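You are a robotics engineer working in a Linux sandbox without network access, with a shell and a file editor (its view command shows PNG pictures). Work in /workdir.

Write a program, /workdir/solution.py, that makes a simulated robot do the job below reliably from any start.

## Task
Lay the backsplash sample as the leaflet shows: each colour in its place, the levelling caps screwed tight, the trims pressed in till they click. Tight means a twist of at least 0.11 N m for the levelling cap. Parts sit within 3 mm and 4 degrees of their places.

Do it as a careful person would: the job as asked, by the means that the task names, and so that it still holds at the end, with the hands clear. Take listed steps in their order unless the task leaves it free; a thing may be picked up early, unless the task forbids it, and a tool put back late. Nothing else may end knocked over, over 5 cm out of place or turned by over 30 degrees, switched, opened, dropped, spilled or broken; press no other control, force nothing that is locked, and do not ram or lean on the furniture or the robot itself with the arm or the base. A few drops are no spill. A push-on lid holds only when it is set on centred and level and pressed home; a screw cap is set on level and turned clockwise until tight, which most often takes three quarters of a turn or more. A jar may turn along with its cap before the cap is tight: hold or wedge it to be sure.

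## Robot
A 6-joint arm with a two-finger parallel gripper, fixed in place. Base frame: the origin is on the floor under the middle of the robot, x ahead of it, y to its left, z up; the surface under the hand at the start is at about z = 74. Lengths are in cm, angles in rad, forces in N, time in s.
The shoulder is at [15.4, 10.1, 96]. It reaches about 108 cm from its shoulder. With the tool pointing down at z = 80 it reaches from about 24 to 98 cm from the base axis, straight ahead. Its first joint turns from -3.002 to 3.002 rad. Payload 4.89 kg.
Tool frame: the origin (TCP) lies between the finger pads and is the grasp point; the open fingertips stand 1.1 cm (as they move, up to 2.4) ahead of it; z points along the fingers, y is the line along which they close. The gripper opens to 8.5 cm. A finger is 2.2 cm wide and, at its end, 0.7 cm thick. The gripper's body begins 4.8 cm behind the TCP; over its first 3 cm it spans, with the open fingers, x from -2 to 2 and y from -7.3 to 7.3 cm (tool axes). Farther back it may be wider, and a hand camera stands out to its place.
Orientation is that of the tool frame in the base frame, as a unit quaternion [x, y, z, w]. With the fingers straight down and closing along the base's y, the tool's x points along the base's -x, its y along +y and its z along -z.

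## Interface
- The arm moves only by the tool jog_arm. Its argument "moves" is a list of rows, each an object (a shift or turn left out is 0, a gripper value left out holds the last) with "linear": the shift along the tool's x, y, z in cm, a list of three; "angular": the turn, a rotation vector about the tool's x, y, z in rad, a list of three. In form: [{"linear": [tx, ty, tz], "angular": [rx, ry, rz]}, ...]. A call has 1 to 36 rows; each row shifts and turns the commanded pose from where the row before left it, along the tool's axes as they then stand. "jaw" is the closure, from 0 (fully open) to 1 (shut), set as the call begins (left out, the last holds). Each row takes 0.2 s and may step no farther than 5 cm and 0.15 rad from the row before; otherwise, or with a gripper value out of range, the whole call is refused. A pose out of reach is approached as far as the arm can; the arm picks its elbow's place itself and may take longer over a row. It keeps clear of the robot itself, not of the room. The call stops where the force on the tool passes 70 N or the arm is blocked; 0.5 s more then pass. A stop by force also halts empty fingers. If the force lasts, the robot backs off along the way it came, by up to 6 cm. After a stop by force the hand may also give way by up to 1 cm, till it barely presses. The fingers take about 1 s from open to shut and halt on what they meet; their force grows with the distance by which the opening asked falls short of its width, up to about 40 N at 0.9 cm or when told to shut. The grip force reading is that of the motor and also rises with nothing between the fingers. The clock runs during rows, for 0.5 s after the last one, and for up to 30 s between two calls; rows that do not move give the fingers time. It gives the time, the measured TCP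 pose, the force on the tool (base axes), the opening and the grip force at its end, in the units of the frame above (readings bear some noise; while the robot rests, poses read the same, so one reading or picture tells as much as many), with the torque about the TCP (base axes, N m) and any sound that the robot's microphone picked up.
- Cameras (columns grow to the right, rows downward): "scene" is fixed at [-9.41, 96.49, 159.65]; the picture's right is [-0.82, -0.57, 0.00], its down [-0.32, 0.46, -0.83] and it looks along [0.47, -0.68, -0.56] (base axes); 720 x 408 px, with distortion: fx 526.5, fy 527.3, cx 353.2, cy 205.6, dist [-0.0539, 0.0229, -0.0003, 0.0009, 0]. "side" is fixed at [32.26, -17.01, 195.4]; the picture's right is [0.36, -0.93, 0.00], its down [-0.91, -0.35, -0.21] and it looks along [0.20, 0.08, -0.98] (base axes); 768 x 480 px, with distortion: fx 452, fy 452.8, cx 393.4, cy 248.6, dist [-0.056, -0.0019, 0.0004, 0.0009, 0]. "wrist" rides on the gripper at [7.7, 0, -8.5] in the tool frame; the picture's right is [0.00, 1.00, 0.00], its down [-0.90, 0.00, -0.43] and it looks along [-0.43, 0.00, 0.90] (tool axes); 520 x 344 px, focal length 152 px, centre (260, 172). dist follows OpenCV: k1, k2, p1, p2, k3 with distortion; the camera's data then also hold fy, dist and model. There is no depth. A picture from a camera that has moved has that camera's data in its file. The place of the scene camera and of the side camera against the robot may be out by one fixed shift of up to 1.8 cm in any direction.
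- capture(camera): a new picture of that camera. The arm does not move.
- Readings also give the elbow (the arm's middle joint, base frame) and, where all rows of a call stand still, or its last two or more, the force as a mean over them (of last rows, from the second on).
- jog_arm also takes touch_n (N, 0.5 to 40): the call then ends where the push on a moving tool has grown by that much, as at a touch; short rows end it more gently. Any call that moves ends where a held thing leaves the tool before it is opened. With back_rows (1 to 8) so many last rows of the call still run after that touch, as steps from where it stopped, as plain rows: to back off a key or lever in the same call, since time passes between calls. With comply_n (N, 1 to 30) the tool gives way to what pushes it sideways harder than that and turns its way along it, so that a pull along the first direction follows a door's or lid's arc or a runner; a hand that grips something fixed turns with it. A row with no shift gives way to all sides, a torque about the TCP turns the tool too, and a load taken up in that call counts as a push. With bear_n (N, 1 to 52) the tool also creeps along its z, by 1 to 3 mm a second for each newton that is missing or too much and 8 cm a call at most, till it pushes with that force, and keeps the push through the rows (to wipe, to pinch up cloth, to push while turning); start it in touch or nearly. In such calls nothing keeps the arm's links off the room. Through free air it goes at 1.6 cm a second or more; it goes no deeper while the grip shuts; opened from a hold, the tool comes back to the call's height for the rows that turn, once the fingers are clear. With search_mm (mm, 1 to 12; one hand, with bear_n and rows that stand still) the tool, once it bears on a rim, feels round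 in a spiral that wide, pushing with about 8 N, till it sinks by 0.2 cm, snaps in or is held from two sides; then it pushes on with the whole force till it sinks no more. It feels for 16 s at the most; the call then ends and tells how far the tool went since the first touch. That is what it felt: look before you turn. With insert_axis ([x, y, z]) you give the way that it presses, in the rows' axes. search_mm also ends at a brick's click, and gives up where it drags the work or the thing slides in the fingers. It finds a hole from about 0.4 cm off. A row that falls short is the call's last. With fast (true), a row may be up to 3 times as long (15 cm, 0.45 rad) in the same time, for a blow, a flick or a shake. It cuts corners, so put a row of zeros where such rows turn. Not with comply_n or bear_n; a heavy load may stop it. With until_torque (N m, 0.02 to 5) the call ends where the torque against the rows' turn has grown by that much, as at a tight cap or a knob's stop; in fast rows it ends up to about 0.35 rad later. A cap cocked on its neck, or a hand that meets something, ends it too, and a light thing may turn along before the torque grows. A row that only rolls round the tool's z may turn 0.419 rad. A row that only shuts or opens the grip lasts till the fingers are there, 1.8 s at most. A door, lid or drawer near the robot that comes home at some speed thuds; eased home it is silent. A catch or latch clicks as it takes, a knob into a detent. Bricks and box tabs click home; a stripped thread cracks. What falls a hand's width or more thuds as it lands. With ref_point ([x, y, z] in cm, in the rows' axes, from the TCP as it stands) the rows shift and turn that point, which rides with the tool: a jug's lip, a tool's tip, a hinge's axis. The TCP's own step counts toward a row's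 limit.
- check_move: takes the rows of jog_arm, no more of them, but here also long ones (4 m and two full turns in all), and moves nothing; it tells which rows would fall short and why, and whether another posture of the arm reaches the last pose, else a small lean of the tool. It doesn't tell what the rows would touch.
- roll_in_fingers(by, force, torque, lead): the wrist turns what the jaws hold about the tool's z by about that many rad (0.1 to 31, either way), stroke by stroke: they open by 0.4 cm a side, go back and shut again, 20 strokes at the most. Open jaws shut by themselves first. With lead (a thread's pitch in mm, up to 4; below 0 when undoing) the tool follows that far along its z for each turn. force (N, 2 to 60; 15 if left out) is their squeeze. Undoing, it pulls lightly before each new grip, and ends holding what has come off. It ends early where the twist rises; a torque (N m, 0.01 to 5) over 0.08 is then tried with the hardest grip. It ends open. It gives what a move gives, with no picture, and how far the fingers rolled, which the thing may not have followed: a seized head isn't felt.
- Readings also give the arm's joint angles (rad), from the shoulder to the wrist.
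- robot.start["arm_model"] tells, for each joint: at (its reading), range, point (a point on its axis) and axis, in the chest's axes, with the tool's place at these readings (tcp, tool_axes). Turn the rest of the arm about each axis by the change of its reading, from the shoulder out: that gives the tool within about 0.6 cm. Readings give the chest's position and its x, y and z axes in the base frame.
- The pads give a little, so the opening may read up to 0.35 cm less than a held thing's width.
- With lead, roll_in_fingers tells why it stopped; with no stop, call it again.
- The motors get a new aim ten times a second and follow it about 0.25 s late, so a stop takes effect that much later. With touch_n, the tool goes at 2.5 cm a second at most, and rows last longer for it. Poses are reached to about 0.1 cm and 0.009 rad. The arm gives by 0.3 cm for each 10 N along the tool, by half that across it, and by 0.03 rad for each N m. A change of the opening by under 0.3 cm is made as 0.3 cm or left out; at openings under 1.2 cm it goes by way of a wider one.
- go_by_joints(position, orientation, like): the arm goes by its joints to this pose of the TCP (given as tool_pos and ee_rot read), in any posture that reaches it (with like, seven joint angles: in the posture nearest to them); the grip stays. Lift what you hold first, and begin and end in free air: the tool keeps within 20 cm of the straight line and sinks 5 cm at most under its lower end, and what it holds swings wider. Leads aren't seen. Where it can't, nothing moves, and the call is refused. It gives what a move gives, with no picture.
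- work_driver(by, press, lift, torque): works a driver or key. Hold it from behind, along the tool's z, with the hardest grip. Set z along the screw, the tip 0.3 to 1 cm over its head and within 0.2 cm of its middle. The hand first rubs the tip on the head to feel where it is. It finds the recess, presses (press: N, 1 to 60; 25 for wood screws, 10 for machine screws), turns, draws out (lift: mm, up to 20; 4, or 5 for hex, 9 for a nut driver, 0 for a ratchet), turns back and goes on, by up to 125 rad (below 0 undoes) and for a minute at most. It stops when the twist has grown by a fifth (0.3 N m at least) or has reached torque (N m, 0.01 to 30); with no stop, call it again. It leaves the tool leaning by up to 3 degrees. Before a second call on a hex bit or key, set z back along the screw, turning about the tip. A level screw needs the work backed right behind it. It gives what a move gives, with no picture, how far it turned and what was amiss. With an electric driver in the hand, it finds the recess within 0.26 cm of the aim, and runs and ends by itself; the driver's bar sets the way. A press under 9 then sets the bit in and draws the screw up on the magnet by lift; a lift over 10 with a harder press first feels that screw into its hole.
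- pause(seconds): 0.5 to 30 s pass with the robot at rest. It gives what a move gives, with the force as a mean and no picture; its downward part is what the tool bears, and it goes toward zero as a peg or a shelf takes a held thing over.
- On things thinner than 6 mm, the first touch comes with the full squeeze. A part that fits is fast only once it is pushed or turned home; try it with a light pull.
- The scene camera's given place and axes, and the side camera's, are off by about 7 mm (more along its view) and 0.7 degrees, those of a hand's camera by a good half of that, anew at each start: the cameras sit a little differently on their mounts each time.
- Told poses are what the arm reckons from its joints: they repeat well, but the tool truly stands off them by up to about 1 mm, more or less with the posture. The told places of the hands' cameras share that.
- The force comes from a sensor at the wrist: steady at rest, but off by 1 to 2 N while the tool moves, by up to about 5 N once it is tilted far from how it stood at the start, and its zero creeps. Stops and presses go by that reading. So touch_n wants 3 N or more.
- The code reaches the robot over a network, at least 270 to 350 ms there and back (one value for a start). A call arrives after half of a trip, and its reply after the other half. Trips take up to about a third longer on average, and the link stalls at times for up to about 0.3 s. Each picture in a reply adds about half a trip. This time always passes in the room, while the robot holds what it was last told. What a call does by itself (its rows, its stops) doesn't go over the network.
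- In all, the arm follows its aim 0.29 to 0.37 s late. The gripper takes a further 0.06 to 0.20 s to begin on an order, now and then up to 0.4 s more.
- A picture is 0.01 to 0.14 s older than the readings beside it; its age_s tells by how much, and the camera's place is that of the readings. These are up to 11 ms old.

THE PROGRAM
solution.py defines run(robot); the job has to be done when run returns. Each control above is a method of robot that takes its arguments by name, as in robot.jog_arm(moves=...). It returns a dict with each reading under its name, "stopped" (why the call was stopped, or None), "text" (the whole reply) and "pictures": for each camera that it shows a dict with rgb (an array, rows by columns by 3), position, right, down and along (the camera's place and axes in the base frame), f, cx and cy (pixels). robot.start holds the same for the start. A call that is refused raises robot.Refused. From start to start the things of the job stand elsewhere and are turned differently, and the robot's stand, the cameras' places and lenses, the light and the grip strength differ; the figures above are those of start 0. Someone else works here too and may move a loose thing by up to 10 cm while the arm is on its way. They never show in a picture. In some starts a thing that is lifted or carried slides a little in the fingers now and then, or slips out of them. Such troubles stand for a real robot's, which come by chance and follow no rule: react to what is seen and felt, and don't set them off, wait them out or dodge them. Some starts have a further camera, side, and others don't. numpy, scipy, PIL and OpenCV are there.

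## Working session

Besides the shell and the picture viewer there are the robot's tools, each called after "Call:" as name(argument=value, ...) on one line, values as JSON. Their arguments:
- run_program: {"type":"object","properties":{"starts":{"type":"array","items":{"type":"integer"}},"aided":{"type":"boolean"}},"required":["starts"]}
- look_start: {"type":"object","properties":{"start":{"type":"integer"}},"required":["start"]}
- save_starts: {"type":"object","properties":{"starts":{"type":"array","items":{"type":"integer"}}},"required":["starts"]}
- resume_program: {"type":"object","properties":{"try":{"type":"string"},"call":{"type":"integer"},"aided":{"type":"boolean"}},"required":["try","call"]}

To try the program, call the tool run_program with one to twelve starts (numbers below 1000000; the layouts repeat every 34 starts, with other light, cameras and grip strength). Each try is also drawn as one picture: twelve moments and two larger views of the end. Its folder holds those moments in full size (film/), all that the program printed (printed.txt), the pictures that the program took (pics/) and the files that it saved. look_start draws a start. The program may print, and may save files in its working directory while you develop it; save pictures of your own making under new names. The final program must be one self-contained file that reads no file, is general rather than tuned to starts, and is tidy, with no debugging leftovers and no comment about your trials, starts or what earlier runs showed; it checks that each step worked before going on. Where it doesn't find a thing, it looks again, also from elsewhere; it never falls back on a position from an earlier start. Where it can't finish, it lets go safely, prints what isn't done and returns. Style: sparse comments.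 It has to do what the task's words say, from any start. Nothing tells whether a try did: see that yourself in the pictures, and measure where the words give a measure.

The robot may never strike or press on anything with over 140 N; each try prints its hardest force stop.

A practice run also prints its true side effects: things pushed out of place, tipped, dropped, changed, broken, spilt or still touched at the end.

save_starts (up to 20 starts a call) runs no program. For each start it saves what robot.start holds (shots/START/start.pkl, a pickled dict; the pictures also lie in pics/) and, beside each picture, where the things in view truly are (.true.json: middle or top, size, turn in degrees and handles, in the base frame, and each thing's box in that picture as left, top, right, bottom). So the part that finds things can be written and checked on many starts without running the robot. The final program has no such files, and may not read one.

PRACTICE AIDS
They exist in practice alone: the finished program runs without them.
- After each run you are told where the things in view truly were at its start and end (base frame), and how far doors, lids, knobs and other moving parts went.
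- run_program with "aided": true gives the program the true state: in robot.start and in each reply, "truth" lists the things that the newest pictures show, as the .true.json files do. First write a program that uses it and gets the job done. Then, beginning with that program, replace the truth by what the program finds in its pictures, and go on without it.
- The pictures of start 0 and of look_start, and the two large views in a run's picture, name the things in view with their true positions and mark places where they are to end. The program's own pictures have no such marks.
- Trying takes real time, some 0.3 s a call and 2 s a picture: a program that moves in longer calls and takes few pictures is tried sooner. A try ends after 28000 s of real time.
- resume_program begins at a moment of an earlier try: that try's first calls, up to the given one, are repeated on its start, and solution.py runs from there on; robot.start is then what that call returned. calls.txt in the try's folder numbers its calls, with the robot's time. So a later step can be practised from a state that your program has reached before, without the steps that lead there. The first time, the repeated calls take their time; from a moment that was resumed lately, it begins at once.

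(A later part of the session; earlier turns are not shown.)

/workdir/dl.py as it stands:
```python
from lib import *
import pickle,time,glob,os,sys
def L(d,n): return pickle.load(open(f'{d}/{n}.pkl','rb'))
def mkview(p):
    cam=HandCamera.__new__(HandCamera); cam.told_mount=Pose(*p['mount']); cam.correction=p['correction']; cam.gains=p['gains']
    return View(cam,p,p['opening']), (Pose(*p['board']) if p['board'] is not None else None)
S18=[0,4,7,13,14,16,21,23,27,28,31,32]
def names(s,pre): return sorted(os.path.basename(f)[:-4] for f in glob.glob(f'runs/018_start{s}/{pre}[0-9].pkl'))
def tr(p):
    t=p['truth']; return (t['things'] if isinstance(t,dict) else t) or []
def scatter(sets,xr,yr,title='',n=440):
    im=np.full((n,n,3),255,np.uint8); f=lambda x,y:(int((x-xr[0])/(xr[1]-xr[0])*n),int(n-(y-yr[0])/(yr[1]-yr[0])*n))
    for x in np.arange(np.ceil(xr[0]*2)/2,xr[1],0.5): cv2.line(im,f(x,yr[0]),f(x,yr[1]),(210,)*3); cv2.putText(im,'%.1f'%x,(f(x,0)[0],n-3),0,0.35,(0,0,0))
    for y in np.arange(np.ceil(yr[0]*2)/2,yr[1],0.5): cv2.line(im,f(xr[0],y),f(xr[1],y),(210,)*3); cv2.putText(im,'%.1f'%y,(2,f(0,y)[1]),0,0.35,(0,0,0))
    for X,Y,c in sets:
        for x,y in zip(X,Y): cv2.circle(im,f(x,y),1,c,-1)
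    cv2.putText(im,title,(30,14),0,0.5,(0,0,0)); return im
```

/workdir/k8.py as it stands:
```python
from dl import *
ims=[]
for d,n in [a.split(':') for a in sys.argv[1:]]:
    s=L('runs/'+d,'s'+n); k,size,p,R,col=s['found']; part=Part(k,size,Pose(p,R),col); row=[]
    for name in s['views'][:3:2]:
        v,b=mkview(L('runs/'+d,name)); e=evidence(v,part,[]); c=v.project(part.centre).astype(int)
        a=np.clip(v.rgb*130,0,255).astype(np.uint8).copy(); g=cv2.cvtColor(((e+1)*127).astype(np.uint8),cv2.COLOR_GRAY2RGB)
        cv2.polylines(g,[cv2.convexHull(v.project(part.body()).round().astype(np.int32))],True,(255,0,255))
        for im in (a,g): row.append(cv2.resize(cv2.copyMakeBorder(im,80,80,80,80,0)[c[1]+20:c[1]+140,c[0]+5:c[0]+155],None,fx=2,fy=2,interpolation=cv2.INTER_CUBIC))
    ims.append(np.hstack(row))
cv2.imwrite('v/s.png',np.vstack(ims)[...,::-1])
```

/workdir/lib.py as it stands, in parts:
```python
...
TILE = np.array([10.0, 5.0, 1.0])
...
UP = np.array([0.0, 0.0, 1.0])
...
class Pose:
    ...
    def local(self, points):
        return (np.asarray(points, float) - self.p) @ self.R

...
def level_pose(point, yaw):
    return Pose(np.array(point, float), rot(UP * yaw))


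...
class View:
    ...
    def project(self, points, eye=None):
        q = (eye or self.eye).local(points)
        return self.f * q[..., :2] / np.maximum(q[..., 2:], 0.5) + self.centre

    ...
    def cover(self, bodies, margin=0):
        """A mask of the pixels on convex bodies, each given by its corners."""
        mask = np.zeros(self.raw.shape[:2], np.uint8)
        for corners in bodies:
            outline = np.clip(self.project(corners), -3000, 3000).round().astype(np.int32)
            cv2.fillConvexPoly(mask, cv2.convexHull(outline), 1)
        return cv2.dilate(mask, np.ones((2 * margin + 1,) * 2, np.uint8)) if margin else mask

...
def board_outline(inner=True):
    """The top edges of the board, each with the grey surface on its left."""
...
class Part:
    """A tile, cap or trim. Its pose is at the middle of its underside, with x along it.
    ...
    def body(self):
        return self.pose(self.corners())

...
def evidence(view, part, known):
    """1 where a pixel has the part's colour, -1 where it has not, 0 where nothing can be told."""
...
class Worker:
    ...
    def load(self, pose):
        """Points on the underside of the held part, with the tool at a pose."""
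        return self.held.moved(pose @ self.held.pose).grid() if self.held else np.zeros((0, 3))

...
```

```bash
cd /workdir && timeout 570 python3 k9.py '023' | cut -c1-110
```

```text
023_start18/s106.pkl  long fill 0.95 err [0.1, 0.3, 0.0] yaw -0 tilt 25/90 lying 4s
023_start18/s21.pkl amber tile fill 0.98 err [0.1, -0.0, -0.1] yaw 0 tilt 6/5  3s
023_start18/s27.pkl amber tile fill 0.97 err [0.0, 0.0, -0.1] yaw -0 tilt 2/0  3s
023_start18/s39.pkl teal tile fill 0.99 err [-0.0, 0.1, 0.1] yaw 0 tilt 7/0  3s
023_start18/s45.pkl teal tile fill 0.98 err [0.1, -0.0, 0.1] yaw 0 tilt 4/0  3s
023_start18/s56.pkl white tile fill 0.98 err [-0.0, -0.0, 0.2] yaw 0 tilt 4/0  3s
023_start18/s94.pkl  cap fill 0.87 err [0.1, -0.0, 0.0] yaw 0 tilt 1/0  4s
023_start2/s117.pkl  cap fill 0.91 err [0.1, -0.0, 0.1] yaw -0 tilt 2/0  4s
023_start2/s123.pkl  cap fill 0.80 err [0.1, -0.1, 0.1] yaw 0 tilt 96/104  4s
023_start2/s128.pkl  cap fill 0.81 err [0.1, -0.0, 0.0] yaw 0 tilt 101/104  4s
023_start2/s133.pkl  cap fill 0.71 err [0.2, -0.1, 0.1] yaw -0 tilt 96/104  4s
023_start2/s137.pkl  cap fill 0.76 err [-0.0, -0.1, 0.0] yaw 0 tilt 101/104  4s
023_start2/s141.pkl  cap fill 0.80 err [-0.0, -0.1, 0.1] yaw -0 tilt 100/104  4s
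023_start2/s145.pkl  cap fill 0.89 err [0.0, 0.0, 0.0] yaw 0 tilt 0/0  4s
023_start2/s152.pkl  cap fill 0.93 err [0.1, -0.1, 0.1] yaw -0 tilt 1/0  4s
023_start2/s187.pkl  cap fill 0.78 err [0.2, 0.0, -0.1] yaw -0 tilt 4/0  4s
023_start2/s24.pkl white tile fill 0.99 err [0.0, 0.0, 0.2] yaw -0 tilt 4/0  3s
023_start2/s33.pkl teal tile fill 0.99 err [-0.1, 0.0, 0.2] yaw -0 tilt 6/5  3s
023_start2/s37.pkl teal tile fill 0.99 err [0.0, -0.0, -0.0] yaw -1 tilt 1/0  3s
023_start2/s63.pkl amber tile fill 0.96 err [0.2, 0.1, 0.4] yaw 1 tilt 9/0  3s
023_start2/s68.pkl amber tile fill 0.98 err [0.1, -0.0, 0.3] yaw 0 tilt 7/0  3s
023_start2/s73.pkl amber tile fill 0.97 err [0.2, 0.0, 0.2] yaw 1 tilt 2/0  3s
023_start2/s78.pkl amber tile fill 0.97 err [0.1, -0.0, 0.4] yaw 1 tilt 2/0  3s
023_start2/s82.pkl amber tile fill 0.98 err [0.1, 0.1, 0.1] yaw -0 tilt 1/0  3s
023_start2/s86.pkl amber tile fill 0.98 err [0.2, 0.0, 0.0] yaw 1 tilt 2/0  3s
023_start2/s92.pkl amber tile fill 0.98 err [0.1, 0.0, -0.0] yaw 1 tilt 4/0  3s
023_start2/s96.pkl amber tile fill 0.98 err [0.1, 0.0, 0.1] yaw -0 tilt 2/0  3s
023_start21/s114.pkl  cap fill 0.93 err [0.1, -0.1, 0.1] yaw -0 tilt 2/0  4s
023_start21/s24.pkl white tile fill 0.98 err [-0.0, -0.1, -0.1] yaw -0 tilt 9/0  3s
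023_start21/s33.pkl teal tile fill 0.99 err [0.1, -0.0, 0.3] yaw -1 tilt 7/5  3s
023_start21/s37.pkl teal tile fill 0.99 err [-0.1, -0.0, 0.1] yaw -1 tilt 2/0  3s
023_start21/s51.pkl teal tile fill 0.99 err [0.1, -0.1, 0.1] yaw 0 tilt 17/18  3s
023_start21/s55.pkl teal tile fill 0.99 err [0.1, -0.0, -0.0] yaw 1 tilt 0/0  3s
023_start21/s69.pkl teal tile fill 0.99 err [0.1, -0.1, 0.1] yaw 1 tilt 2/0  3s
023_start21/s75.pkl teal tile fill 0.99 err [0.0, -0.2, 0.1] yaw 0 tilt 3/0  3s
023_start9/s21.pkl amber tile fill 0.98 err [0.1, 0.0, -0.1] yaw 0 tilt 1/0  3s
023_start9/s27.pkl amber tile fill 0.97 err [0.0, -0.0, 0.0] yaw -0 tilt 3/0  3s
023_start9/s36.pkl white tile fill 0.98 err [0.0, 0.0, 0.1] yaw 0 tilt 6/0  3s
023_start9/s42.pkl white tile fill 0.98 err [0.0, -0.0, 0.3] yaw -1 tilt 0/0  3s
023_start9/s51.pkl teal tile fill 0.99 err [-0.0, 0.0, 0.1] yaw -0 tilt 2/0  3s
```

Call:
run_program(starts=[2,9,21,25,28,30,5,6], aided=true)

```text
start 2: the program ran to its end; ended at 1416 s after 515 calls; force stops 0; side effects: none; picture: runs/026_start2/film.png
truly, at the start (base frame, cm): backsplash tile middle [15.9, 84.5, 74.5], turned 13.0 degrees; backsplash tile middle [30.4, 72.9, 74.5], turned 171.0 degrees; backsplash tile middle [40.5, 84.7, 74.5], turned -26.0 degrees; backsplash tile middle [66.3, 19.6, 74.5], turned 27.0 degrees; backsplash tile middle [24.5, 64.3, 74.5], turned 122.0 degrees; backsplash tile middle [-0.3, 53.6, 74.5], turned 58.0 degrees; backsplash tile middle [15.7, 58.4, 74.5], turned 144.0 degrees; backsplash tile middle [38.3, 23.2, 74.5], turned -108.0 degrees; backsplash tile middle [66.4, 6.7, 74.5], turned 36.0 degrees; levelling cap middle [84.4, 36.9, 75.3], turned 5.0 degrees; levelling cap middle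 [82.1, 29.4, 75.3], turned 100.0 degrees; levelling cap middle [57.2, 24.7, 75.3], turned 32.0 degrees; levelling cap middle [85.3, 15.7, 75.3], turned 154.0 degrees; long trim middle [55.8, 58.6, 75.2], turned -38.0 degrees; short trim middle [71.1, 30.8, 75.2], turned 43.0 degrees; short trim middle [80.2, 41.4, 74.7], turned -55.0 degrees
truly, at the end (base frame, cm): backsplash tile middle [40.4, 40.5, 76.5], turned -45.0 degrees; backsplash tile middle [47.8, 33.0, 76.5], turned 135.0 degrees; backsplash tile middle [33.1, 47.8, 76.5], turned -45.0 degrees; backsplash tile middle [37.0, 51.6, 76.5], turned 135.0 degrees; backsplash tile middle [55.5, 40.6, 76.5], turned -45.0 degrees; backsplash tile middle [40.8, 55.5, 76.5], turned 135.0 degrees; backsplash tile middle [44.3, 44.3, 76.5], turned 135.0 degrees; backsplash tile middle [51.6, 36.9, 76.5], turned 135.0 degrees; backsplash tile middle [48.1, 48.1, 76.5], turned -45.0 degrees; levelling cap middle [84.4, 36.9, 75.3], turned 5.0 degrees; levelling cap middle [68.3, 29.5, 75.5], turned 126.0 degrees; levelling cap middle [42.5, 49.8, 78.3], turned -102.0 degrees; levelling cap middle [85.3, 15.7, 75.3], turned 154.0 degrees; long trim middle [55.8, 58.6, 75.2], turned -38.0 degrees; short trim middle [71.4, 30.8, 75.2], turned 43.0 degrees; short trim middle [80.2, 41.4, 74.7], turned -55.0 degrees
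Not done: the back right cap, the front left cap, the front right cap, the back trim, the left trim, the right trim, the last check of the trims - a finger met something beside the cap

start 9: the program ran to its end; ended at 2155 s after 758 calls; force stops 0; side effects: none; picture: runs/026_start9/film.png
truly, at the start (base frame, cm): backsplash tile middle [67.5, 55.0, 74.5], turned 70.0 degrees; backsplash tile middle [46.4, 26.6, 74.5], turned 174.0 degrees; backsplash tile middle [85.6, 36.2, 74.5], turned 95.0 degrees; backsplash tile middle [53.0, -27.0, 74.5], turned -17.0 degrees; backsplash tile middle [45.4, 38.9, 74.5], turned -45.0 degrees; backsplash tile middle [40.7, 51.0, 74.5], turned 3.0 degrees; backsplash tile middle [78.6, 49.2, 74.5], turned 135.0 degrees; backsplash tile middle [59.7, -16.3, 74.5], turned -46.0 degrees; backsplash tile middle [55.0, -44.2, 74.5], turned 123.0 degrees; levelling cap middle [66.0, -33.8, 75.3], turned 4.0 degrees; levelling cap middle [75.6, -35.4, 75.3], turned 92.0 degrees; levelling cap middle [66.8, -45.2, 75.3], turned 173.0 degrees; levelling cap middle [36.0, -2.0, 75.3], turned -123.0 degrees; long trim middle [76.5, 16.2, 75.2], turned -88.0 degrees; short trim middle [72.1, -21.6, 75.2], turned 4.0 degrees; short trim middle [80.9, -11.9, 74.7], turned -1.0 degrees
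truly, at the end (base frame, cm): backsplash tile middle [57.2, 10.1, 76.5], turned 90.0 degrees; backsplash tile middle [62.6, 20.6, 76.5], turned -90.0 degrees; backsplash tile middle [57.2, 20.5, 76.5], turned 90.0 degrees; backsplash tile middle [68.0, 10.1, 76.5], turned -90.0 degrees; backsplash tile middle [62.6, 10.0, 76.5], turned -90.0 degrees; backsplash tile middle [68.0, 20.5, 76.5], turned 90.0 degrees; backsplash tile middle [68.0, -0.4, 76.5], turned 90.0 degrees; backsplash tile middle [62.6, -0.3, 76.5], turned -90.0 degrees; backsplash tile middle [57.2, -0.3, 76.5], turned 90.0 degrees; levelling cap middle [65.2, 4.9, 78.3], turned -10.0 degrees; levelling cap middle [59.8, 15.3, 78.3], turned -157.0 degrees; levelling cap middle [59.8, 4.9, 78.3], turned 121.0 degrees; levelling cap middle [65.2, 15.3, 78.3], turned -40.0 degrees; long trim middle [71.4, 10.1, 76.8], turned -90.0 degrees; short trim middle [62.5, 26.4, 76.8], turned 90.0 degrees; short trim middle [62.5, -6.3, 76.8], turned 90.0 degrees

start 21: the program ran to its end; ended at 2694 s after 1009 calls; force stops 0; side effects: none; picture: runs/026_start21/film.png
truly, at the start (base frame, cm): backsplash tile middle [51.5, 47.6, 74.5], turned -62.0 degrees; backsplash tile middle [80.9, 34.7, 74.5], turned 1.0 degrees; backsplash tile middle [66.9, 35.2, 74.5], turned 28.0 degrees; backsplash tile middle [55.0, -22.9, 74.5], turned 4.0 degrees; backsplash tile middle [46.2, 33.2, 74.5], turned 175.0 degrees; backsplash tile middle [63.5, 54.1, 74.5], turned -118.0 degrees; backsplash tile middle [83.8, 45.5, 74.5], turned 165.0 degrees; backsplash tile middle [45.6, -13.7, 74.5], turned 161.0 degrees; backsplash tile middle [67.8, -32.4, 74.5], turned -92.0 degrees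; levelling cap middle [92.0, -20.0, 75.3], turned 118.0 degrees; levelling cap middle [78.3, 10.1, 75.3], turned -27.0 degrees; levelling cap middle [58.1, -42.4, 75.3], turned 60.0 degrees; levelling cap middle [70.9, -48.2, 75.3], turned -38.0 degrees; long trim middle [83.8, 1.3, 75.2], turned 90.0 degrees; short trim middle [73.5, -21.2, 75.2], turned -7.0 degrees; short trim middle [80.7, -19.5, 75.2], turned 0.0 degrees
truly, at the end (base frame, cm): backsplash tile middle [68.0, 20.4, 76.5], turned -90.0 degrees; backsplash tile middle [67.9, 10.1, 76.5], turned -90.0 degrees; backsplash tile middle [62.6, 10.0, 76.5], turned -90.0 degrees; backsplash tile middle [57.2, -0.4, 76.5], turned -90.0 degrees; backsplash tile middle [68.2, -0.5, 76.5], turned 90.0 degrees; backsplash tile middle [57.1, 10.0, 76.5], turned -90.0 degrees; backsplash tile middle [57.1, 20.4, 76.5], turned -90.0 degrees; backsplash tile middle [62.6, -0.4, 76.5], turned 90.0 degrees; backsplash tile middle [62.5, 20.4, 76.5], turned -90.0 degrees; levelling cap middle [59.9, 4.8, 78.3], turned 41.0 degrees; levelling cap middle [65.2, 15.2, 78.3], turned 82.0 degrees; levelling cap middle [65.3, 4.8, 78.3], turned 4.0 degrees; levelling cap middle [59.8, 15.2, 78.3], turned -90.0 degrees; long trim middle [71.4, 10.0, 76.8], turned 90.0 degrees; short trim middle [62.5, 26.4, 76.8], turned 90.0 degrees; short trim middle [62.6, -6.3, 76.8], turned 90.0 degrees

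start 25: the program ran to its end; ended at 695 s after 256 calls; force stops 0; side effects: none; picture: runs/026_start25/film.png
truly, at the start (base frame, cm): backsplash tile middle [19.9, 69.0, 74.5], turned 38.0 degrees; backsplash tile middle [35.4, 77.9, 74.5], turned -6.0 degrees; backsplash tile middle [31.4, 89.4, 74.5], turned -148.0 degrees; backsplash tile middle [90.2, 18.0, 74.5], turned 56.0 degrees; backsplash tile middle [16.9, 46.2, 74.5], turned 73.0 degrees; backsplash tile middle [4.1, 65.1, 74.5], turned 63.0 degrees; backsplash tile middle [8.8, 87.1, 74.5], turned 150.0 degrees; backsplash tile middle [61.7, 14.0, 74.5], turned -119.0 degrees; backsplash tile middle [72.7, 12.8, 74.5], turned 50.0 degrees; levelling cap middle [65.2, 23.9, 75.3], turned -37.0 degrees; levelling cap middle [48.0, 17.3, 75.3], turned -146.0 degrees; levelling cap middle [87.3, 38.5, 75.3], turned 64.0 degrees; levelling cap middle [66.4, -2.7, 75.3], turned 166.0 degrees; long trim middle [50.2, 58.2, 75.2], turned -47.0 degrees; short trim middle [70.0, 29.6, 75.2], turned 36.0 degrees; short trim middle [71.9, 37.4, 75.2], turned 53.0 degrees
truly, at the end (base frame, cm): backsplash tile middle [19.9, 69.0, 74.5], turned 38.0 degrees; backsplash tile middle [35.4, 77.9, 74.5], turned -6.0 degrees; backsplash tile middle [31.4, 89.4, 74.5], turned -148.0 degrees; backsplash tile middle [90.2, 18.0, 74.5], turned 56.0 degrees; backsplash tile middle [43.1, 45.5, 74.5], turned -41.0 degrees; backsplash tile middle [4.1, 65.1, 74.5], turned 63.0 degrees; backsplash tile middle [8.8, 87.1, 74.5], turned 150.0 degrees; backsplash tile middle [61.7, 14.0, 74.5], turned -119.0 degrees; backsplash tile middle [72.7, 12.8, 74.5], turned 50.0 degrees;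 levelling cap middle [65.2, 23.9, 75.3], turned -37.0 degrees; levelling cap middle [48.0, 17.3, 75.3], turned -146.0 degrees; levelling cap middle [87.3, 38.5, 75.3], turned 64.0 degrees; levelling cap middle [66.4, -2.7, 75.3], turned 166.0 degrees; long trim middle [56.5, 65.1, 75.2], turned -41.0 degrees; short trim middle [70.0, 29.6, 75.2], turned 36.0 degrees; short trim middle [74.6, 39.9, 75.2], turned 25.0 degrees
Not done: the middle row, the back row, the front row, the back left cap, the back right cap, the front left cap, the front right cap, the back trim, the left trim, the right trim, the last check of the trims - the amber tile is not between the fingers

start 28: the program ran to its end; ended at 3060 s after 1151 calls; force stops 0; side effects: none; picture: runs/026_start28/film.png
truly, at the start (base frame, cm): backsplash tile middle [51.1, 55.0, 74.5], turned -137.0 degrees; backsplash tile middle [77.3, 47.6, 74.5], turned 17.0 degrees; backsplash tile middle [78.2, 73.6, 74.5], turned -147.0 degrees; backsplash tile middle [92.9, -10.7, 74.5], turned -58.0 degrees; backsplash tile middle [63.6, 46.6, 74.5], turned 11.0 degrees; backsplash tile middle [54.3, 71.2, 74.5], turned -37.0 degrees; backsplash tile middle [68.2, 61.3, 74.5], turned 45.0 degrees; backsplash tile middle [52.1, -5.7, 74.5], turned 139.0 degrees; backsplash tile middle [82.5, -24.9, 74.5], turned 176.0 degrees; levelling cap middle [42.0, 19.6, 75.3], turned 39.0 degrees; levelling cap middle [61.4, -14.0, 75.3], turned -16.0 degrees; levelling cap middle [68.7, -35.0, 75.3], turned 95.0 degrees; levelling cap middle [48.7, -20.5, 75.3], turned 143.0 degrees; long trim middle [77.9, 20.3, 75.2], turned -97.0 degrees; short trim middle [78.1, -12.8, 75.2], turned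 -30.0 degrees; short trim middle [59.6, -34.8, 74.7], turned 19.0 degrees
truly, at the end (base frame, cm): backsplash tile middle [68.2, 31.1, 76.5], turned -90.0 degrees; backsplash tile middle [62.7, 31.3, 76.5], turned 90.0 degrees; backsplash tile middle [57.3, 31.3, 76.5], turned -90.0 degrees; backsplash tile middle [57.1, 10.5, 76.5], turned 88.0 degrees; backsplash tile middle [62.7, 20.8, 76.5], turned 90.0 degrees; backsplash tile middle [57.2, 20.8, 76.5], turned -90.0 degrees; backsplash tile middle [68.2, 10.3, 76.5], turned 90.0 degrees; backsplash tile middle [62.7, 10.4, 76.5], turned 90.0 degrees; backsplash tile middle [68.2, 20.7, 76.5], turned -90.0 degrees; levelling cap middle [65.4, 26.0, 78.3], turned 127.0 degrees; levelling cap middle [60.0, 26.0, 78.3], turned 88.0 degrees; levelling cap middle [60.0, 15.6, 78.3], turned -37.0 degrees; levelling cap middle [65.4, 15.6, 78.3], turned 65.0 degrees; long trim middle [71.5, 20.7, 76.8], turned -90.0 degrees; short trim middle [62.0, 0.8, 74.7], turned 90.0 degrees; short trim middle [62.8, 37.1, 76.8], turned -90.0 degrees
Not done: the right trim, the last check of the trims - the short trim is not under the fingertip

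start 30: the program ran to its end; ended at 2475 s after 906 calls; force stops 0; side effects: none; picture: runs/026_start30/film.png
truly, at the start (base frame, cm): backsplash tile middle [74.7, 56.4, 74.5], turned 8.0 degrees; backsplash tile middle [68.6, 34.8, 74.5], turned 21.0 degrees; backsplash tile middle [52.2, 60.2, 74.5], turned -173.0 degrees; backsplash tile middle [57.6, -23.5, 74.5], turned -1.0 degrees; backsplash tile middle [44.6, 20.4, 74.5], turned 172.0 degrees; backsplash tile middle [54.7, 48.7, 74.5], turned 20.0 degrees; backsplash tile middle [89.1, 42.9, 74.5], turned 9.0 degrees; backsplash tile middle [58.1, -15.5, 74.5], turned -3.0 degrees; backsplash tile middle [42.7, -27.1, 74.5], turned 141.0 degrees; levelling cap middle [90.6, -13.2, 75.3], turned -92.0 degrees; levelling cap middle [44.0, -36.3, 75.3], turned 173.0 degrees; levelling cap middle [40.3, -2.2, 75.3], turned -80.0 degrees; levelling cap middle [60.4, -41.2, 75.3], turned -164.0 degrees; long trim middle [80.8, 2.9, 75.2], turned -82.0 degrees; short trim middle [76.6, -23.7, 75.2], turned -15.0 degrees; short trim middle [67.8, -24.8, 74.7], turned 164.0 degrees
truly, at the end (base frame, cm): backsplash tile middle [57.1, 10.1, 76.5], turned -90.0 degrees; backsplash tile middle [68.0, 10.1, 76.5], turned -90.0 degrees; backsplash tile middle [68.1, -0.4, 76.5], turned 90.0 degrees; backsplash tile middle [62.5, 20.5, 76.5], turned 90.0 degrees; backsplash tile middle [62.6, 10.1, 76.5], turned 90.0 degrees; backsplash tile middle [67.9, 20.5, 76.5], turned 90.0 degrees; backsplash tile middle [57.0, 20.4, 76.5], turned 90.0 degrees; backsplash tile middle [62.6, -0.3, 76.5], turned -90.0 degrees; backsplash tile middle [57.1, -0.4, 76.5], turned 90.0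 degrees; levelling cap middle [59.9, 4.8, 78.3], turned 31.0 degrees; levelling cap middle [59.8, 15.2, 78.3], turned 121.0 degrees; levelling cap middle [65.2, 15.3, 78.3], turned 0.0 degrees; levelling cap middle [65.3, 4.9, 78.3], turned 141.0 degrees; long trim middle [71.4, 10.1, 76.8], turned 90.0 degrees; short trim middle [62.6, -6.3, 76.8], turned 90.0 degrees; short trim middle [62.5, 26.4, 76.8], turned 90.0 degrees

start 5: the program ran to its end; ended at 2575 s after 943 calls; force stops 0; side effects: none; picture: runs/026_start5/film.png
truly, at the start (base frame, cm): backsplash tile middle [45.7, 61.2, 74.5], turned 157.0 degrees; backsplash tile middle [80.2, 58.9, 74.5], turned 89.0 degrees; backsplash tile middle [71.1, 73.7, 74.5], turned 4.0 degrees; backsplash tile middle [53.7, -2.9, 74.5], turned -4.0 degrees; backsplash tile middle [45.8, 45.7, 74.5], turned -7.0 degrees; backsplash tile middle [46.1, 76.1, 74.5], turned 80.0 degrees; backsplash tile middle [66.4, 61.1, 74.5], turned 132.0 degrees; backsplash tile middle [52.6, 6.5, 74.5], turned 5.0 degrees; backsplash tile middle [64.6, -18.6, 74.5], turned -103.0 degrees; levelling cap middle [54.4, -19.2, 75.3], turned 2.0 degrees; levelling cap middle [61.8, 4.0, 75.3], turned -122.0 degrees; levelling cap middle [79.3, -24.3, 75.3], turned -132.0 degrees; levelling cap middle [57.2, -12.7, 75.3], turned -19.0 degrees; long trim middle [79.9, 26.3, 75.2], turned -99.0 degrees; short trim middle [72.6, -2.5, 75.2], turned 4.0 degrees; short trim middle [79.5, -3.4, 74.7], turned 13.0 degrees
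truly, at the end (base frame, cm): backsplash tile middle [67.8, 40.5, 76.5], turned -90.0 degrees; backsplash tile middle [57.0, 19.5, 76.5], turned 90.0 degrees; backsplash tile middle [56.9, 40.5, 76.5], turned 90.0 degrees; backsplash tile middle [62.5, 40.4, 76.5], turned 90.0 degrees; backsplash tile middle [62.5, 30.0, 76.5], turned 90.0 degrees; backsplash tile middle [56.9, 30.0, 76.5], turned 90.0 degrees; backsplash tile middle [67.8, 19.5, 76.5], turned 90.0 degrees; backsplash tile middle [62.4, 19.5, 76.5], turned 90.0 degrees; backsplash tile middle [67.8, 30.0, 76.5], turned 90.0 degrees; levelling cap middle [65.2, 24.8, 78.3], turned 110.0 degrees; levelling cap middle [59.8, 35.2, 78.3], turned -41.0 degrees; levelling cap middle [59.8, 24.8, 78.3], turned -27.0 degrees; levelling cap middle [65.2, 35.2, 78.3], turned 22.0 degrees; long trim middle [71.3, 30.0, 76.8], turned -90.0 degrees; short trim middle [62.5, 46.3, 76.8], turned 90.0 degrees; short trim middle [62.5, 13.7, 76.8], turned -90.0 degrees

start 6: the program ran to its end; ended at 1542 s after 792 calls; force stops 0; side effects: none; picture: runs/026_start6/film.png
truly, at the start (base frame, cm): backsplash tile middle [61.6, 52.8, 74.5], turned 2.0 degrees; backsplash tile middle [73.8, 48.8, 74.5], turned 77.0 degrees; backsplash tile middle [65.9, 76.8, 74.5], turned -15.0 degrees; backsplash tile middle [54.3, -12.3, 74.5], turned 104.0 degrees; backsplash tile middle [51.4, 44.2, 74.5], turned 11.0 degrees; backsplash tile middle [36.6, 62.1, 74.5], turned -26.0 degrees; backsplash tile middle [86.9, 53.9, 74.5], turned -83.0 degrees; backsplash tile middle [67.2, -5.0, 74.5], turned -25.0 degrees; backsplash tile middle [63.9, -34.9, 74.5], turned 52.0 degrees;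 levelling cap middle [62.8, -13.6, 75.3], turned 89.0 degrees; levelling cap middle [70.6, -23.9, 75.3], turned -22.0 degrees; levelling cap middle [60.6, -24.7, 75.3], turned -103.0 degrees; levelling cap middle [52.0, -25.2, 75.3], turned -146.0 degrees; long trim middle [79.0, 13.5, 75.2], turned 100.0 degrees; short trim middle [93.1, -12.2, 74.7], turned -7.0 degrees; short trim middle [81.9, -13.5, 74.7], turned 147.0 degrees
truly, at the end (base frame, cm): backsplash tile middle [61.6, 52.8, 74.5], turned 2.0 degrees; backsplash tile middle [72.7, 20.6, 76.5], turned 91.0 degrees; backsplash tile middle [65.9, 76.8, 74.5], turned -15.0 degrees; backsplash tile middle [62.6, 30.4, 76.5], turned -90.0 degrees; backsplash tile middle [62.6, 20.0, 76.5], turned 91.0 degrees; backsplash tile middle [36.6, 62.1, 74.5], turned -26.0 degrees; backsplash tile middle [86.9, 53.9, 74.5], turned -83.0 degrees; backsplash tile middle [62.6, 9.5, 76.5], turned -90.0 degrees; backsplash tile middle [44.2, 19.8, 74.5], turned 90.0 degrees; levelling cap middle [62.8, -13.6, 75.3], turned 89.0 degrees; levelling cap middle [70.6, -23.9, 75.3], turned -22.0 degrees; levelling cap middle [60.6, -24.7, 75.3], turned -103.0 degrees; levelling cap middle [52.0, -25.2, 75.3], turned -146.0 degrees; long trim middle [79.0, 13.5, 75.2], turned 100.0 degrees; short trim middle [93.1, -12.2, 74.7], turned -7.0 degrees; short trim middle [81.9, -13.5, 74.7], turned 147.0 degrees
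Not done: the back row, the front row, the back left cap, the back right cap, the front left cap, the front right cap, the back trim, the left trim, the right trim, the last check of the trims - the white tile does not go down into its place
```

```bash
cd /workdir; python3 sum.py 026 > v/sum.txt; wc v/sum.txt; awk '/^## /{p=($2=="start25"||$2=="start6")} p' v/sum.txt | cut -c1-420 | head -40
```

```text
   96  3327 18478 v/sum.txt
## start6 
 c46 PROBLEM lay_rows forced drop c47 LOST tile [-13.2, -6.7, 9.8] c59 STRAY amber tile p21 at [-13.5, -6.4, 0.7] fill 0.96 err [-0.0, 0.1, 0.1] yaw -0 tilt 6/0 f-amberS 
 c104 PROBLEM lay_rows forced drop c105 LOST tile [-11.1, 1.0, 9.9] c117 STRAY white tile p30 at [-11.3, 0.7, 0.8] fill 0.98 err [-0.1, -0.0, 0.2] yaw 1 tilt 5/0 f-whiteS 
 c197 PROBLEM lay_rows forced drop c198 LOST tile [-0.8, 4.0, 9.7] seat-tile*8 
 c245 PROBLEM lay_rows the white tile does not go down into its place seat-tile*8 
 c299 PROBLEM lay_rows the white tile does not go down into its place seat-tile*8 
 c353 PROBLEM lay_rows the white tile does not go down into its place seat-tile*8 
 c407 PROBLEM lay_rows the white tile does not go down into its place seat-tile*8 
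 c461 PROBLEM lay_rows the white tile does not go down into its place seat-tile*8 
 c515 PROBLEM lay_rows the white tile does not go down into its place seat-tile*8 
 c569 PROBLEM lay_rows the white tile does not go down into its place seat-tile*8 
 c623 PROBLEM lay_rows the white tile does not go down into its place seat-tile*8 
 c677 PROBLEM lay_rows the white tile does not go down into its place seat-tile*8 
 c731 PROBLEM lay_rows the white tile does not go down into its place seat-tile*8 
 c785 PROBLEM lay_rows the white tile does not go down into its place c792 END 1541.7  | Not done: the back row, the front row, the back left cap, the back right cap, the front left cap, the front right cap, the back trim, the left trim, the right trim, the last check of the trims - the white tile does not go down into its place
## start25 c43 hold tile amber [0.08, 0.0, -0.05] [0.0, 0.008, 0.0] 0.33 
 c43 PROBLEM lay_rows the amber tile sits badly in the fingers c60 STRAY amber tile p22 at [-0.4, -18.0, 0.6] fill 0.77 err [0.1, -0.2, 2.2] yaw 0 tilt 48/0 f-amberS 
 c64 PROBLEM lay_rows the amber tile is not between the fingers c77 STRAY amber tile p27 at [-0.3, -15.5, -0.1] fill 0.69 err [0.5, -0.2, 1.5] yaw 2 tilt 11/0 f-amberS 
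 c81 PROBLEM lay_rows the amber tile is not between the fingers c94 STRAY amber tile p32 at [-0.1, -17.6, -0.5] fill 0.71 err [0.6, -0.1, 1.0] yaw 4 tilt 12/0 f-amberS 
 c98 PROBLEM lay_rows the amber tile is not between the fingers c112 STRAY amber tile p37 at [0.3, -19.6, -0.3] fill 0.69 err [0.7, -0.1, 1.3] yaw 1 tilt 13/0 f-amberS c131 STRAY amber tile p41 at [-0.0, -18.2, 0.7] fill 0.78 err [0.2, -0.3, 2.2] yaw -1 tilt 47/0 f-amberS 
 c135 PROBLEM lay_rows the amber tile is not between the fingers c148 STRAY amber tile p46 at [-0.3, -16.0, 0.8] fill 0.79 err [0.2, -0.3, 2.3] yaw -2 tilt 50/0 f-amberS 
 c152 PROBLEM lay_rows the amber tile is not between the fingers c165 STRAY amber tile p51 at [-0.5, -14.0, 0.3] fill 0.79 err [0.3, -0.2, 1.8] yaw -1 tilt 45/0 f-amberS 
 c169 PROBLEM lay_rows the amber tile is not between the fingers c174 track [0.01, 1.36] 2.01 0.48 0.92 c182 STRAY amber tile p56 at [-1.3, -12.8, 0.8] fill 0.77 err [0.2, -0.3, 2.4] yaw -1 tilt 46/0 f-amberS 
 c186 PROBLEM lay_rows the amber tile is not between the fingers c191 track [-0.13, 2.18] 0.55 0.46 0.93 c199 STRAY amber tile p61 at [-1.4, -12.8, 0.7] fill 0.77 err [0.2, -0.2, 2.3] yaw -0 tilt 46/0 f-amberS 
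 c203 PROBLEM lay_rows the amber tile is not between the fingers c208 track [-0.21, 2.19] 1.07 0.54 0.92 c216 STRAY amber tile p66 at [-1.6, -12.8, 0.7] fill 0.78 err [0.2, -0.2, 2.3] yaw 1 tilt 48/0 f-amberS 
 c220 PROBLEM lay_rows the amber tile is not between the fingers c225 track [-0.13, 2.35] 0.46 0.5 0.86 c233 STRAY amber tile p71 at [-1.6, -12.7, 1.0] fill 0.78 err [0.2, -0.3, 2.6] yaw -2 tilt 50/0 f-amberS 
 c237 PROBLEM lay_rows the amber tile is not between the fingers c242 track [-0.18, 2.01] 0.3 0.43 0.97 c250 STRAY amber tile p76 at [-1.6, -12.7, 0.2] fill 0.81 err [0.5, -0.2, 1.7] yaw -0 tilt 43/0 f-amberS 
 c255 PROBLEM lay_rows the amber tile is not between the fingers c256 END 694.9  | Not done: the middle row, the back row, the front row, the back left cap, the back right cap, the front left cap, the front right cap, the back trim, the left trim, the right trim, the last check of the trims - the amber tile is not between the fingers
```

```bash
cd /workdir && python3 k8.py 026_start25:22 026_start25:27 && python3 - <<'E'
from dl import *
a=cv2.imread('v/s.png')
ims=[np.asarray(L('runs/026_start25',n)['rgb'])[...,::-1] for n in ('p17','p18','p19')]
print([L('runs/026_start25',n)['who'] for n in ('p16','p17','p18','p19')], L('runs/026_start25','p18')['gains'])
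b=np.hstack(ims); b=cv2.resize(b,(a.shape[1],int(b.shape[0]*a.shape[1]/b.shape[1])))
cv2.imwrite('v/s.png',np.vstack([b,a]))
E
```

```text
[['_look4', 'look_at', 'measure', 'inspect'], ['_look4', 'check_hold', 'lay_tile', 'lay_rows'], ['_look4', 'look_at', 'track_board', 'check_tiles'], ['_look4', 'look_at', 'locate', 'inspect']] [0.948328  0.9805086 1.080341 ]
```

View /workdir/v/s.png

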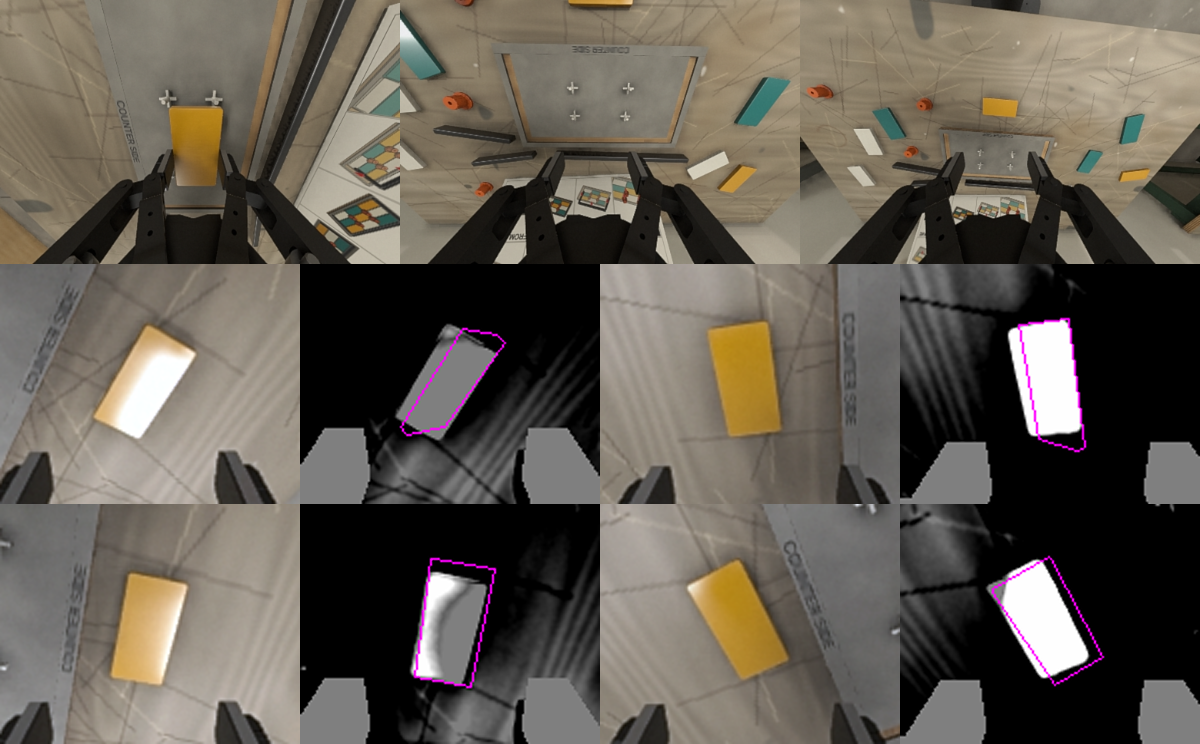

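```bash
cd /workdir && cat > k8.py <<'E'
from dl import *
ims=[]
for d,n in [a.split(':') for a in sys.argv[1:]]:
    s=L('runs/'+d,'s'+n); k,size,p,R,col=s['found']; part=Part(k,size,Pose(p,R),col); top=[]; bot=[]
    for name in s['views']:
        v,b=mkview(L('runs/'+d,name)); e=evidence(v,part,s['known']); c=np.clip(v.project(part.centre).astype(int),0,[519,343])
        a=np.clip(v.rgb*130,0,255).astype(np.uint8).copy(); g=cv2.cvtColor(((e+1)*127).astype(np.uint8),cv2.COLOR_GRAY2RGB)
        cv2.polylines(g,[cv2.convexHull(v.project(part.body()).round().astype(np.int32))],True,(255,0,255))
        for im,row in ((a,top),(g,bot)): row.append(cv2.resize(cv2.copyMakeBorder(im,80,80,80,80,0)[c[1]+20:c[1]+140,c[0]+5:c[0]+155],None,fx=1.6,fy=1.6,interpolation=cv2.INTER_CUBIC))
    ims+=[np.hstack(top),np.hstack(bot)]
cv2.imwrite('v/s.png',np.vstack(ims)[...,::-1])
E
python3 k8.py 026_start25:27; python3 - <<'E'
from dl import *
s=L('runs/026_start25','s27'); b=mkview(L('runs/026_start25','p27'))[1]
for k in s['known']: print(np.round(b.local(k.mean(0)),1))
print(np.round(b.local(s['point']),1))
E
```

```text
[-55.5   5.6  -1.5]
[-41.1  23.1  -1.5]
[ 6.  32.4  6.8]
[ -0.2 -14.8   0. ]
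```

View /workdir/v/s.png

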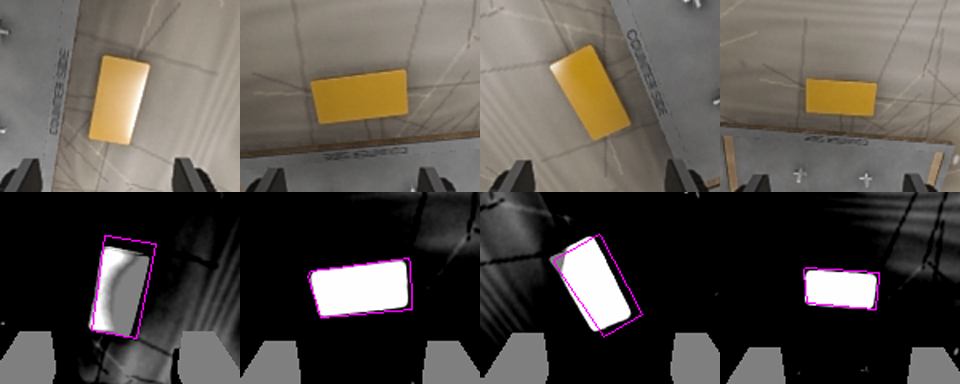

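```bash
cd /workdir && python3 - <<'E'
from dl import *
d='runs/026_start25'; s=L(d,'s27'); P=[L(d,n) for n in s['views']]; V=[mkview(p)[0] for p in P]; b=mkview(P[0])[1]
print(b.p, V[0].camera.correction)
k,size,p,R,col=s['found']; F=Part(k,size,Pose(p,R),col)
for Pk,v in zip(P,V):
    t=min([t for t in tr(Pk) if 'tile' in t['name']],key=lambda t:np.linalg.norm(t['centre']-s['point']))
    T=Part('tile',TILE,level_pose(np.array(t['centre'])-0.5*UP,np.radians(t['yaw'])),col)
    e=evidence(v,F,s['known']); 
    ys,xs=np.nonzero((e>0.3)&(v.cover([T.body()],12)>0))
    print(np.round(t['centre'],2),t['yaw'],'truth',e[v.cover([T.body()])>0].sum().round(),'found',e[v.cover([F.body()])>0].sum().round(), v.project(T.centre).round(1), np.round([xs.mean(),ys.mean()],1), Pk.get('age_s'))
E
grep -n "c6[4-9] \|c7[0-7] " runs/026_start25/log.txt | cut -c1-150
```

```text
[45.14262295 44.25884101 76.04719719] [-0.20728122  0.35806338 -0.48220393  0.00077448  0.01051639 -0.00345786]
[33.6 33.6 74.5] -43.0 truth -16.0 found -56.0 [264.2 158.6] [253.8 158. ] 0.038
[33.6 33.6 74.5] -43.0 truth 1084.0 found 1399.0 [262.9 149.7] [260.  152.9] 0.045
[33.6 33.6 74.5] -43.0 truth 965.0 found 987.0 [253.6 153.8] [250.5 155.8] 0.018
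[33.6 33.6 74.5] -43.0 truth 592.0 found 793.0 [259.3 146.7] [256.6 149.4] 0.032
72:  c64 t159 grip<pick p [31.7, 31.36, 77.53] y2.417 F [0.1, -0.5, -0.9] T [0.09, -0.05, 0.04] op 0.00/23  
74:  c65 t161 recover<_run_code p [31.7, 31.36, 77.53] y2.417 F [-0.1, -0.3, -0.7] T [0.06, -0.06, 0.0] op 0.00/23  
75:  c66 t163 rise<recover p [31.71, 31.3, 82.52] y2.417 F [-0.4, 0.0, -1.5] T [0.05, -0.12, -0.01] op 0.00/23  
76:  c67 t165 grip<look_at p [31.72, 31.31, 82.53] y2.417 F [-0.5, -0.1, -1.2] T [0.05, -0.12, -0.03] op 7.03/0  
77:  c68 t170 go<look_at p [47.32, 46.33, 90.96] y0.792 F [-0.2, 0.1, 0.2] T [-0.01, -0.03, -0.03] op 7.03/0  
78:  c69 PIC p23 _look4<look_at
80:  c70 t175 go<look_at p [32.18, 31.74, 99.96] y0.880 F [0.1, 0.0, 0.1] T [0.0, 0.02, -0.01] op 7.03/0  
81:  c71 PIC p24 _look4<look_at
82:  c72 t180 go<look_at p [35.72, 33.2, 91.0] y2.580 F [0.1, -0.1, 0.6] T [0.03, 0.01, 0.01] op 7.03/0  
83:  c73 PIC p25 _look4<look_at
84:  c74 t186 go<look_at p [33.73, 33.01, 91.0] y0.685 F [0.6, 0.2, -0.1] T [-0.02, 0.09, -0.03] op 7.03/0  
85:  c75 PIC p26 _look4<look_at
86:  c76 t191 go<look_at p [34.24, 35.0, 90.98] y-1.215 F [0.3, 0.4, 0.0] T [-0.06, 0.04, -0.02] op 7.03/0  
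87:  c77 PIC p27 _look4<look_at
```

```bash
cd /workdir && python3 - <<'E'
from dl import *
d='runs/026_start25'; ims=[]
for n in ('p2','p16','p24','p26'):
    Pk=L(d,n); v,b=mkview(Pk)
    if n=='p2':
        Pk['correction']=L(d,'p16')['correction']; v,b=mkview(Pk)
    a=cv2.resize(np.ascontiguousarray(v.raw[...,::-1]),None,fx=2.5,fy=2.5,interpolation=cv2.INTER_CUBIC)
    for t in tr(Pk):
        if 'tile' in t['name']:
            T=Part('tile',TILE,level_pose(np.array(t['centre'])-0.5*UP,np.radians(t['yaw'])))
            cv2.polylines(a,[cv2.convexHull(((v.project(T.body())+0.5)*2.5).round().astype(np.int32))],True,(255,0,255))
    b=mkview(L(d,'p16'))[1]
    for q in (v.project(b(board_outline()[0]))+0.5)*2.5: cv2.circle(a,tuple(q.round().astype(int).tolist()),1,(0,255,0))
    ims.append(a[120:600,330:970]); print(n,Pk['who'][2],[ (t['name'],t['centre'],t['yaw']) for t in tr(Pk) if 'board' in t['name']], Pk['f'],Pk['cx'],Pk['cy'])
cv2.imwrite('v/s.png',np.vstack([np.hstack(ims[:2]),np.hstack(ims[2:])]))
E
grep -v "^  c" runs/026_start25/log.txt | head -5 | cut -c1-200; for r in runs/02[0236]_*; do python3 - $r <<'E'
import sys,pickle,numpy as np
try: p=pickle.load(open(sys.argv[1]+'/p15.pkl','rb')); print(sys.argv[1][5:],np.round(p['correction'][:3],2),np.round(p['correction'][3:],4),np.round(p['board'][0][2],2))
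except Exception as e: pass
E
done
```

```text
p2 survey [] 152.3 260.0 172.0
p16 measure [] 152.3 260.0 172.0
p24 locate [] 152.3 260.0 172.0
p26 locate [] 152.3 260.0 172.0
board [45.14, 44.26, 76.05] -0.7799 leaflet [6.8, 20.9, -2.0] ['t7', 't7', 'w6', 't6', 'w6', 'c6', 'c9', 's6', 'a4', 'a4', 'w5', 's6', 'a5', 'l5', 'c4', 'c3']
track [-0.03, 0.05] 0.06 0.84 0.84
hold tile amber [0.08, 0.0, -0.05] [0.0, 0.008, 0.0] 0.33
PROBLEM lay_rows the amber tile sits badly in the fingers
track [-0.03, 0.05] 0.05 0.83 0.83
020_start0 [-0.21  0.05  0.24] [-0.0008  0.0023 -0.0036] 76.0
020_start11 [ 0.07 -0.05  0.25] [ 0.0012 -0.003  -0.0032] 75.97
020_start13 [-0.4   0.39 -0.52] [ 0.0014  0.0078 -0.0044] 75.97
020_start16 [-0.02  0.2  -0.14] [ 0.0011 -0.0009  0.0037] 75.98
020_start18 [-0.02  0.33  0.6 ] [-0.0018 -0.0015  0.0027] 75.96
020_start2 [ 0.01  0.39 -0.02] [0.0012 0.0008 0.0011] 75.92
020_start23 [-0.2   0.26  0.13] [ 0.0034 -0.0006 -0.0002] 76.02
020_start3 [-0.26  0.59 -0.24] [-0.0023  0.0022  0.0031] 75.94
020_start33 [ 0.26  0.33 -0.29] [-0.0034  0.0072 -0.0027] 76.05
020_start4 [ 0.41  0.26 -0.74] [ 0.0063 -0.0029  0.0014] 75.97
020_start7 [-0.32 -0.02  0.62] [ 0.0017  0.0008 -0.0069] 75.94
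020_start9 [-0.02  0.12 -0.18] [ 0.0031  0.004  -0.0056] 75.96
022_start0 [-0.23  0.04  0.26] [-0.0009  0.0027 -0.0021] 75.98
022_start1 [-0.19  0.56 -0.64] [ 0.0006 -0.0023 -0.0004] 75.97
022_start33 [ 0.24  0.34 -0.22] [-0.0022  0.0076 -0.0021] 76.01
023_start18 [0.   0.35 0.61] [-0.001  -0.0026  0.0035] 75.94
023_start2 [-0.03  0.44 -0.03] [0.0026 0.0017 0.0024] 75.95
023_start21 [0.12 0.08 0.09] [0.005  0.0095 0.0049] 76.02
023_start9 [-0.04  0.16 -0.2 ] [ 0.004   0.0051 -0.0057] 76.0
026_start2 [-0.02  0.42  0.  ] [0.0022 0.0013 0.0028] 75.91
026_start21 [0.11 0.07 0.12] [0.005  0.0098 0.0043] 76.0
026_start25 [-0.21  0.36 -0.48] [ 0.0008  0.0105 -0.0035] 76.05
026_start28 [-0.16  0.28 -0.59] [ 0.0006 -0.0071  0.0003] 75.96
026_start30 [-0.26  0.04 -0.48] [-0.0013  0.0122 -0.0003] 76.02
026_start5 [-0.16  0.06  0.02] [-0.0015  0.0013 -0.0005] 75.9
026_start6 [ 0.12  0.33 -0.29] [0.0057 0.0026 0.0039] 75.94
026_start9 [-0.02  0.13 -0.23] [ 0.0033  0.0043 -0.006 ] 76.01
```

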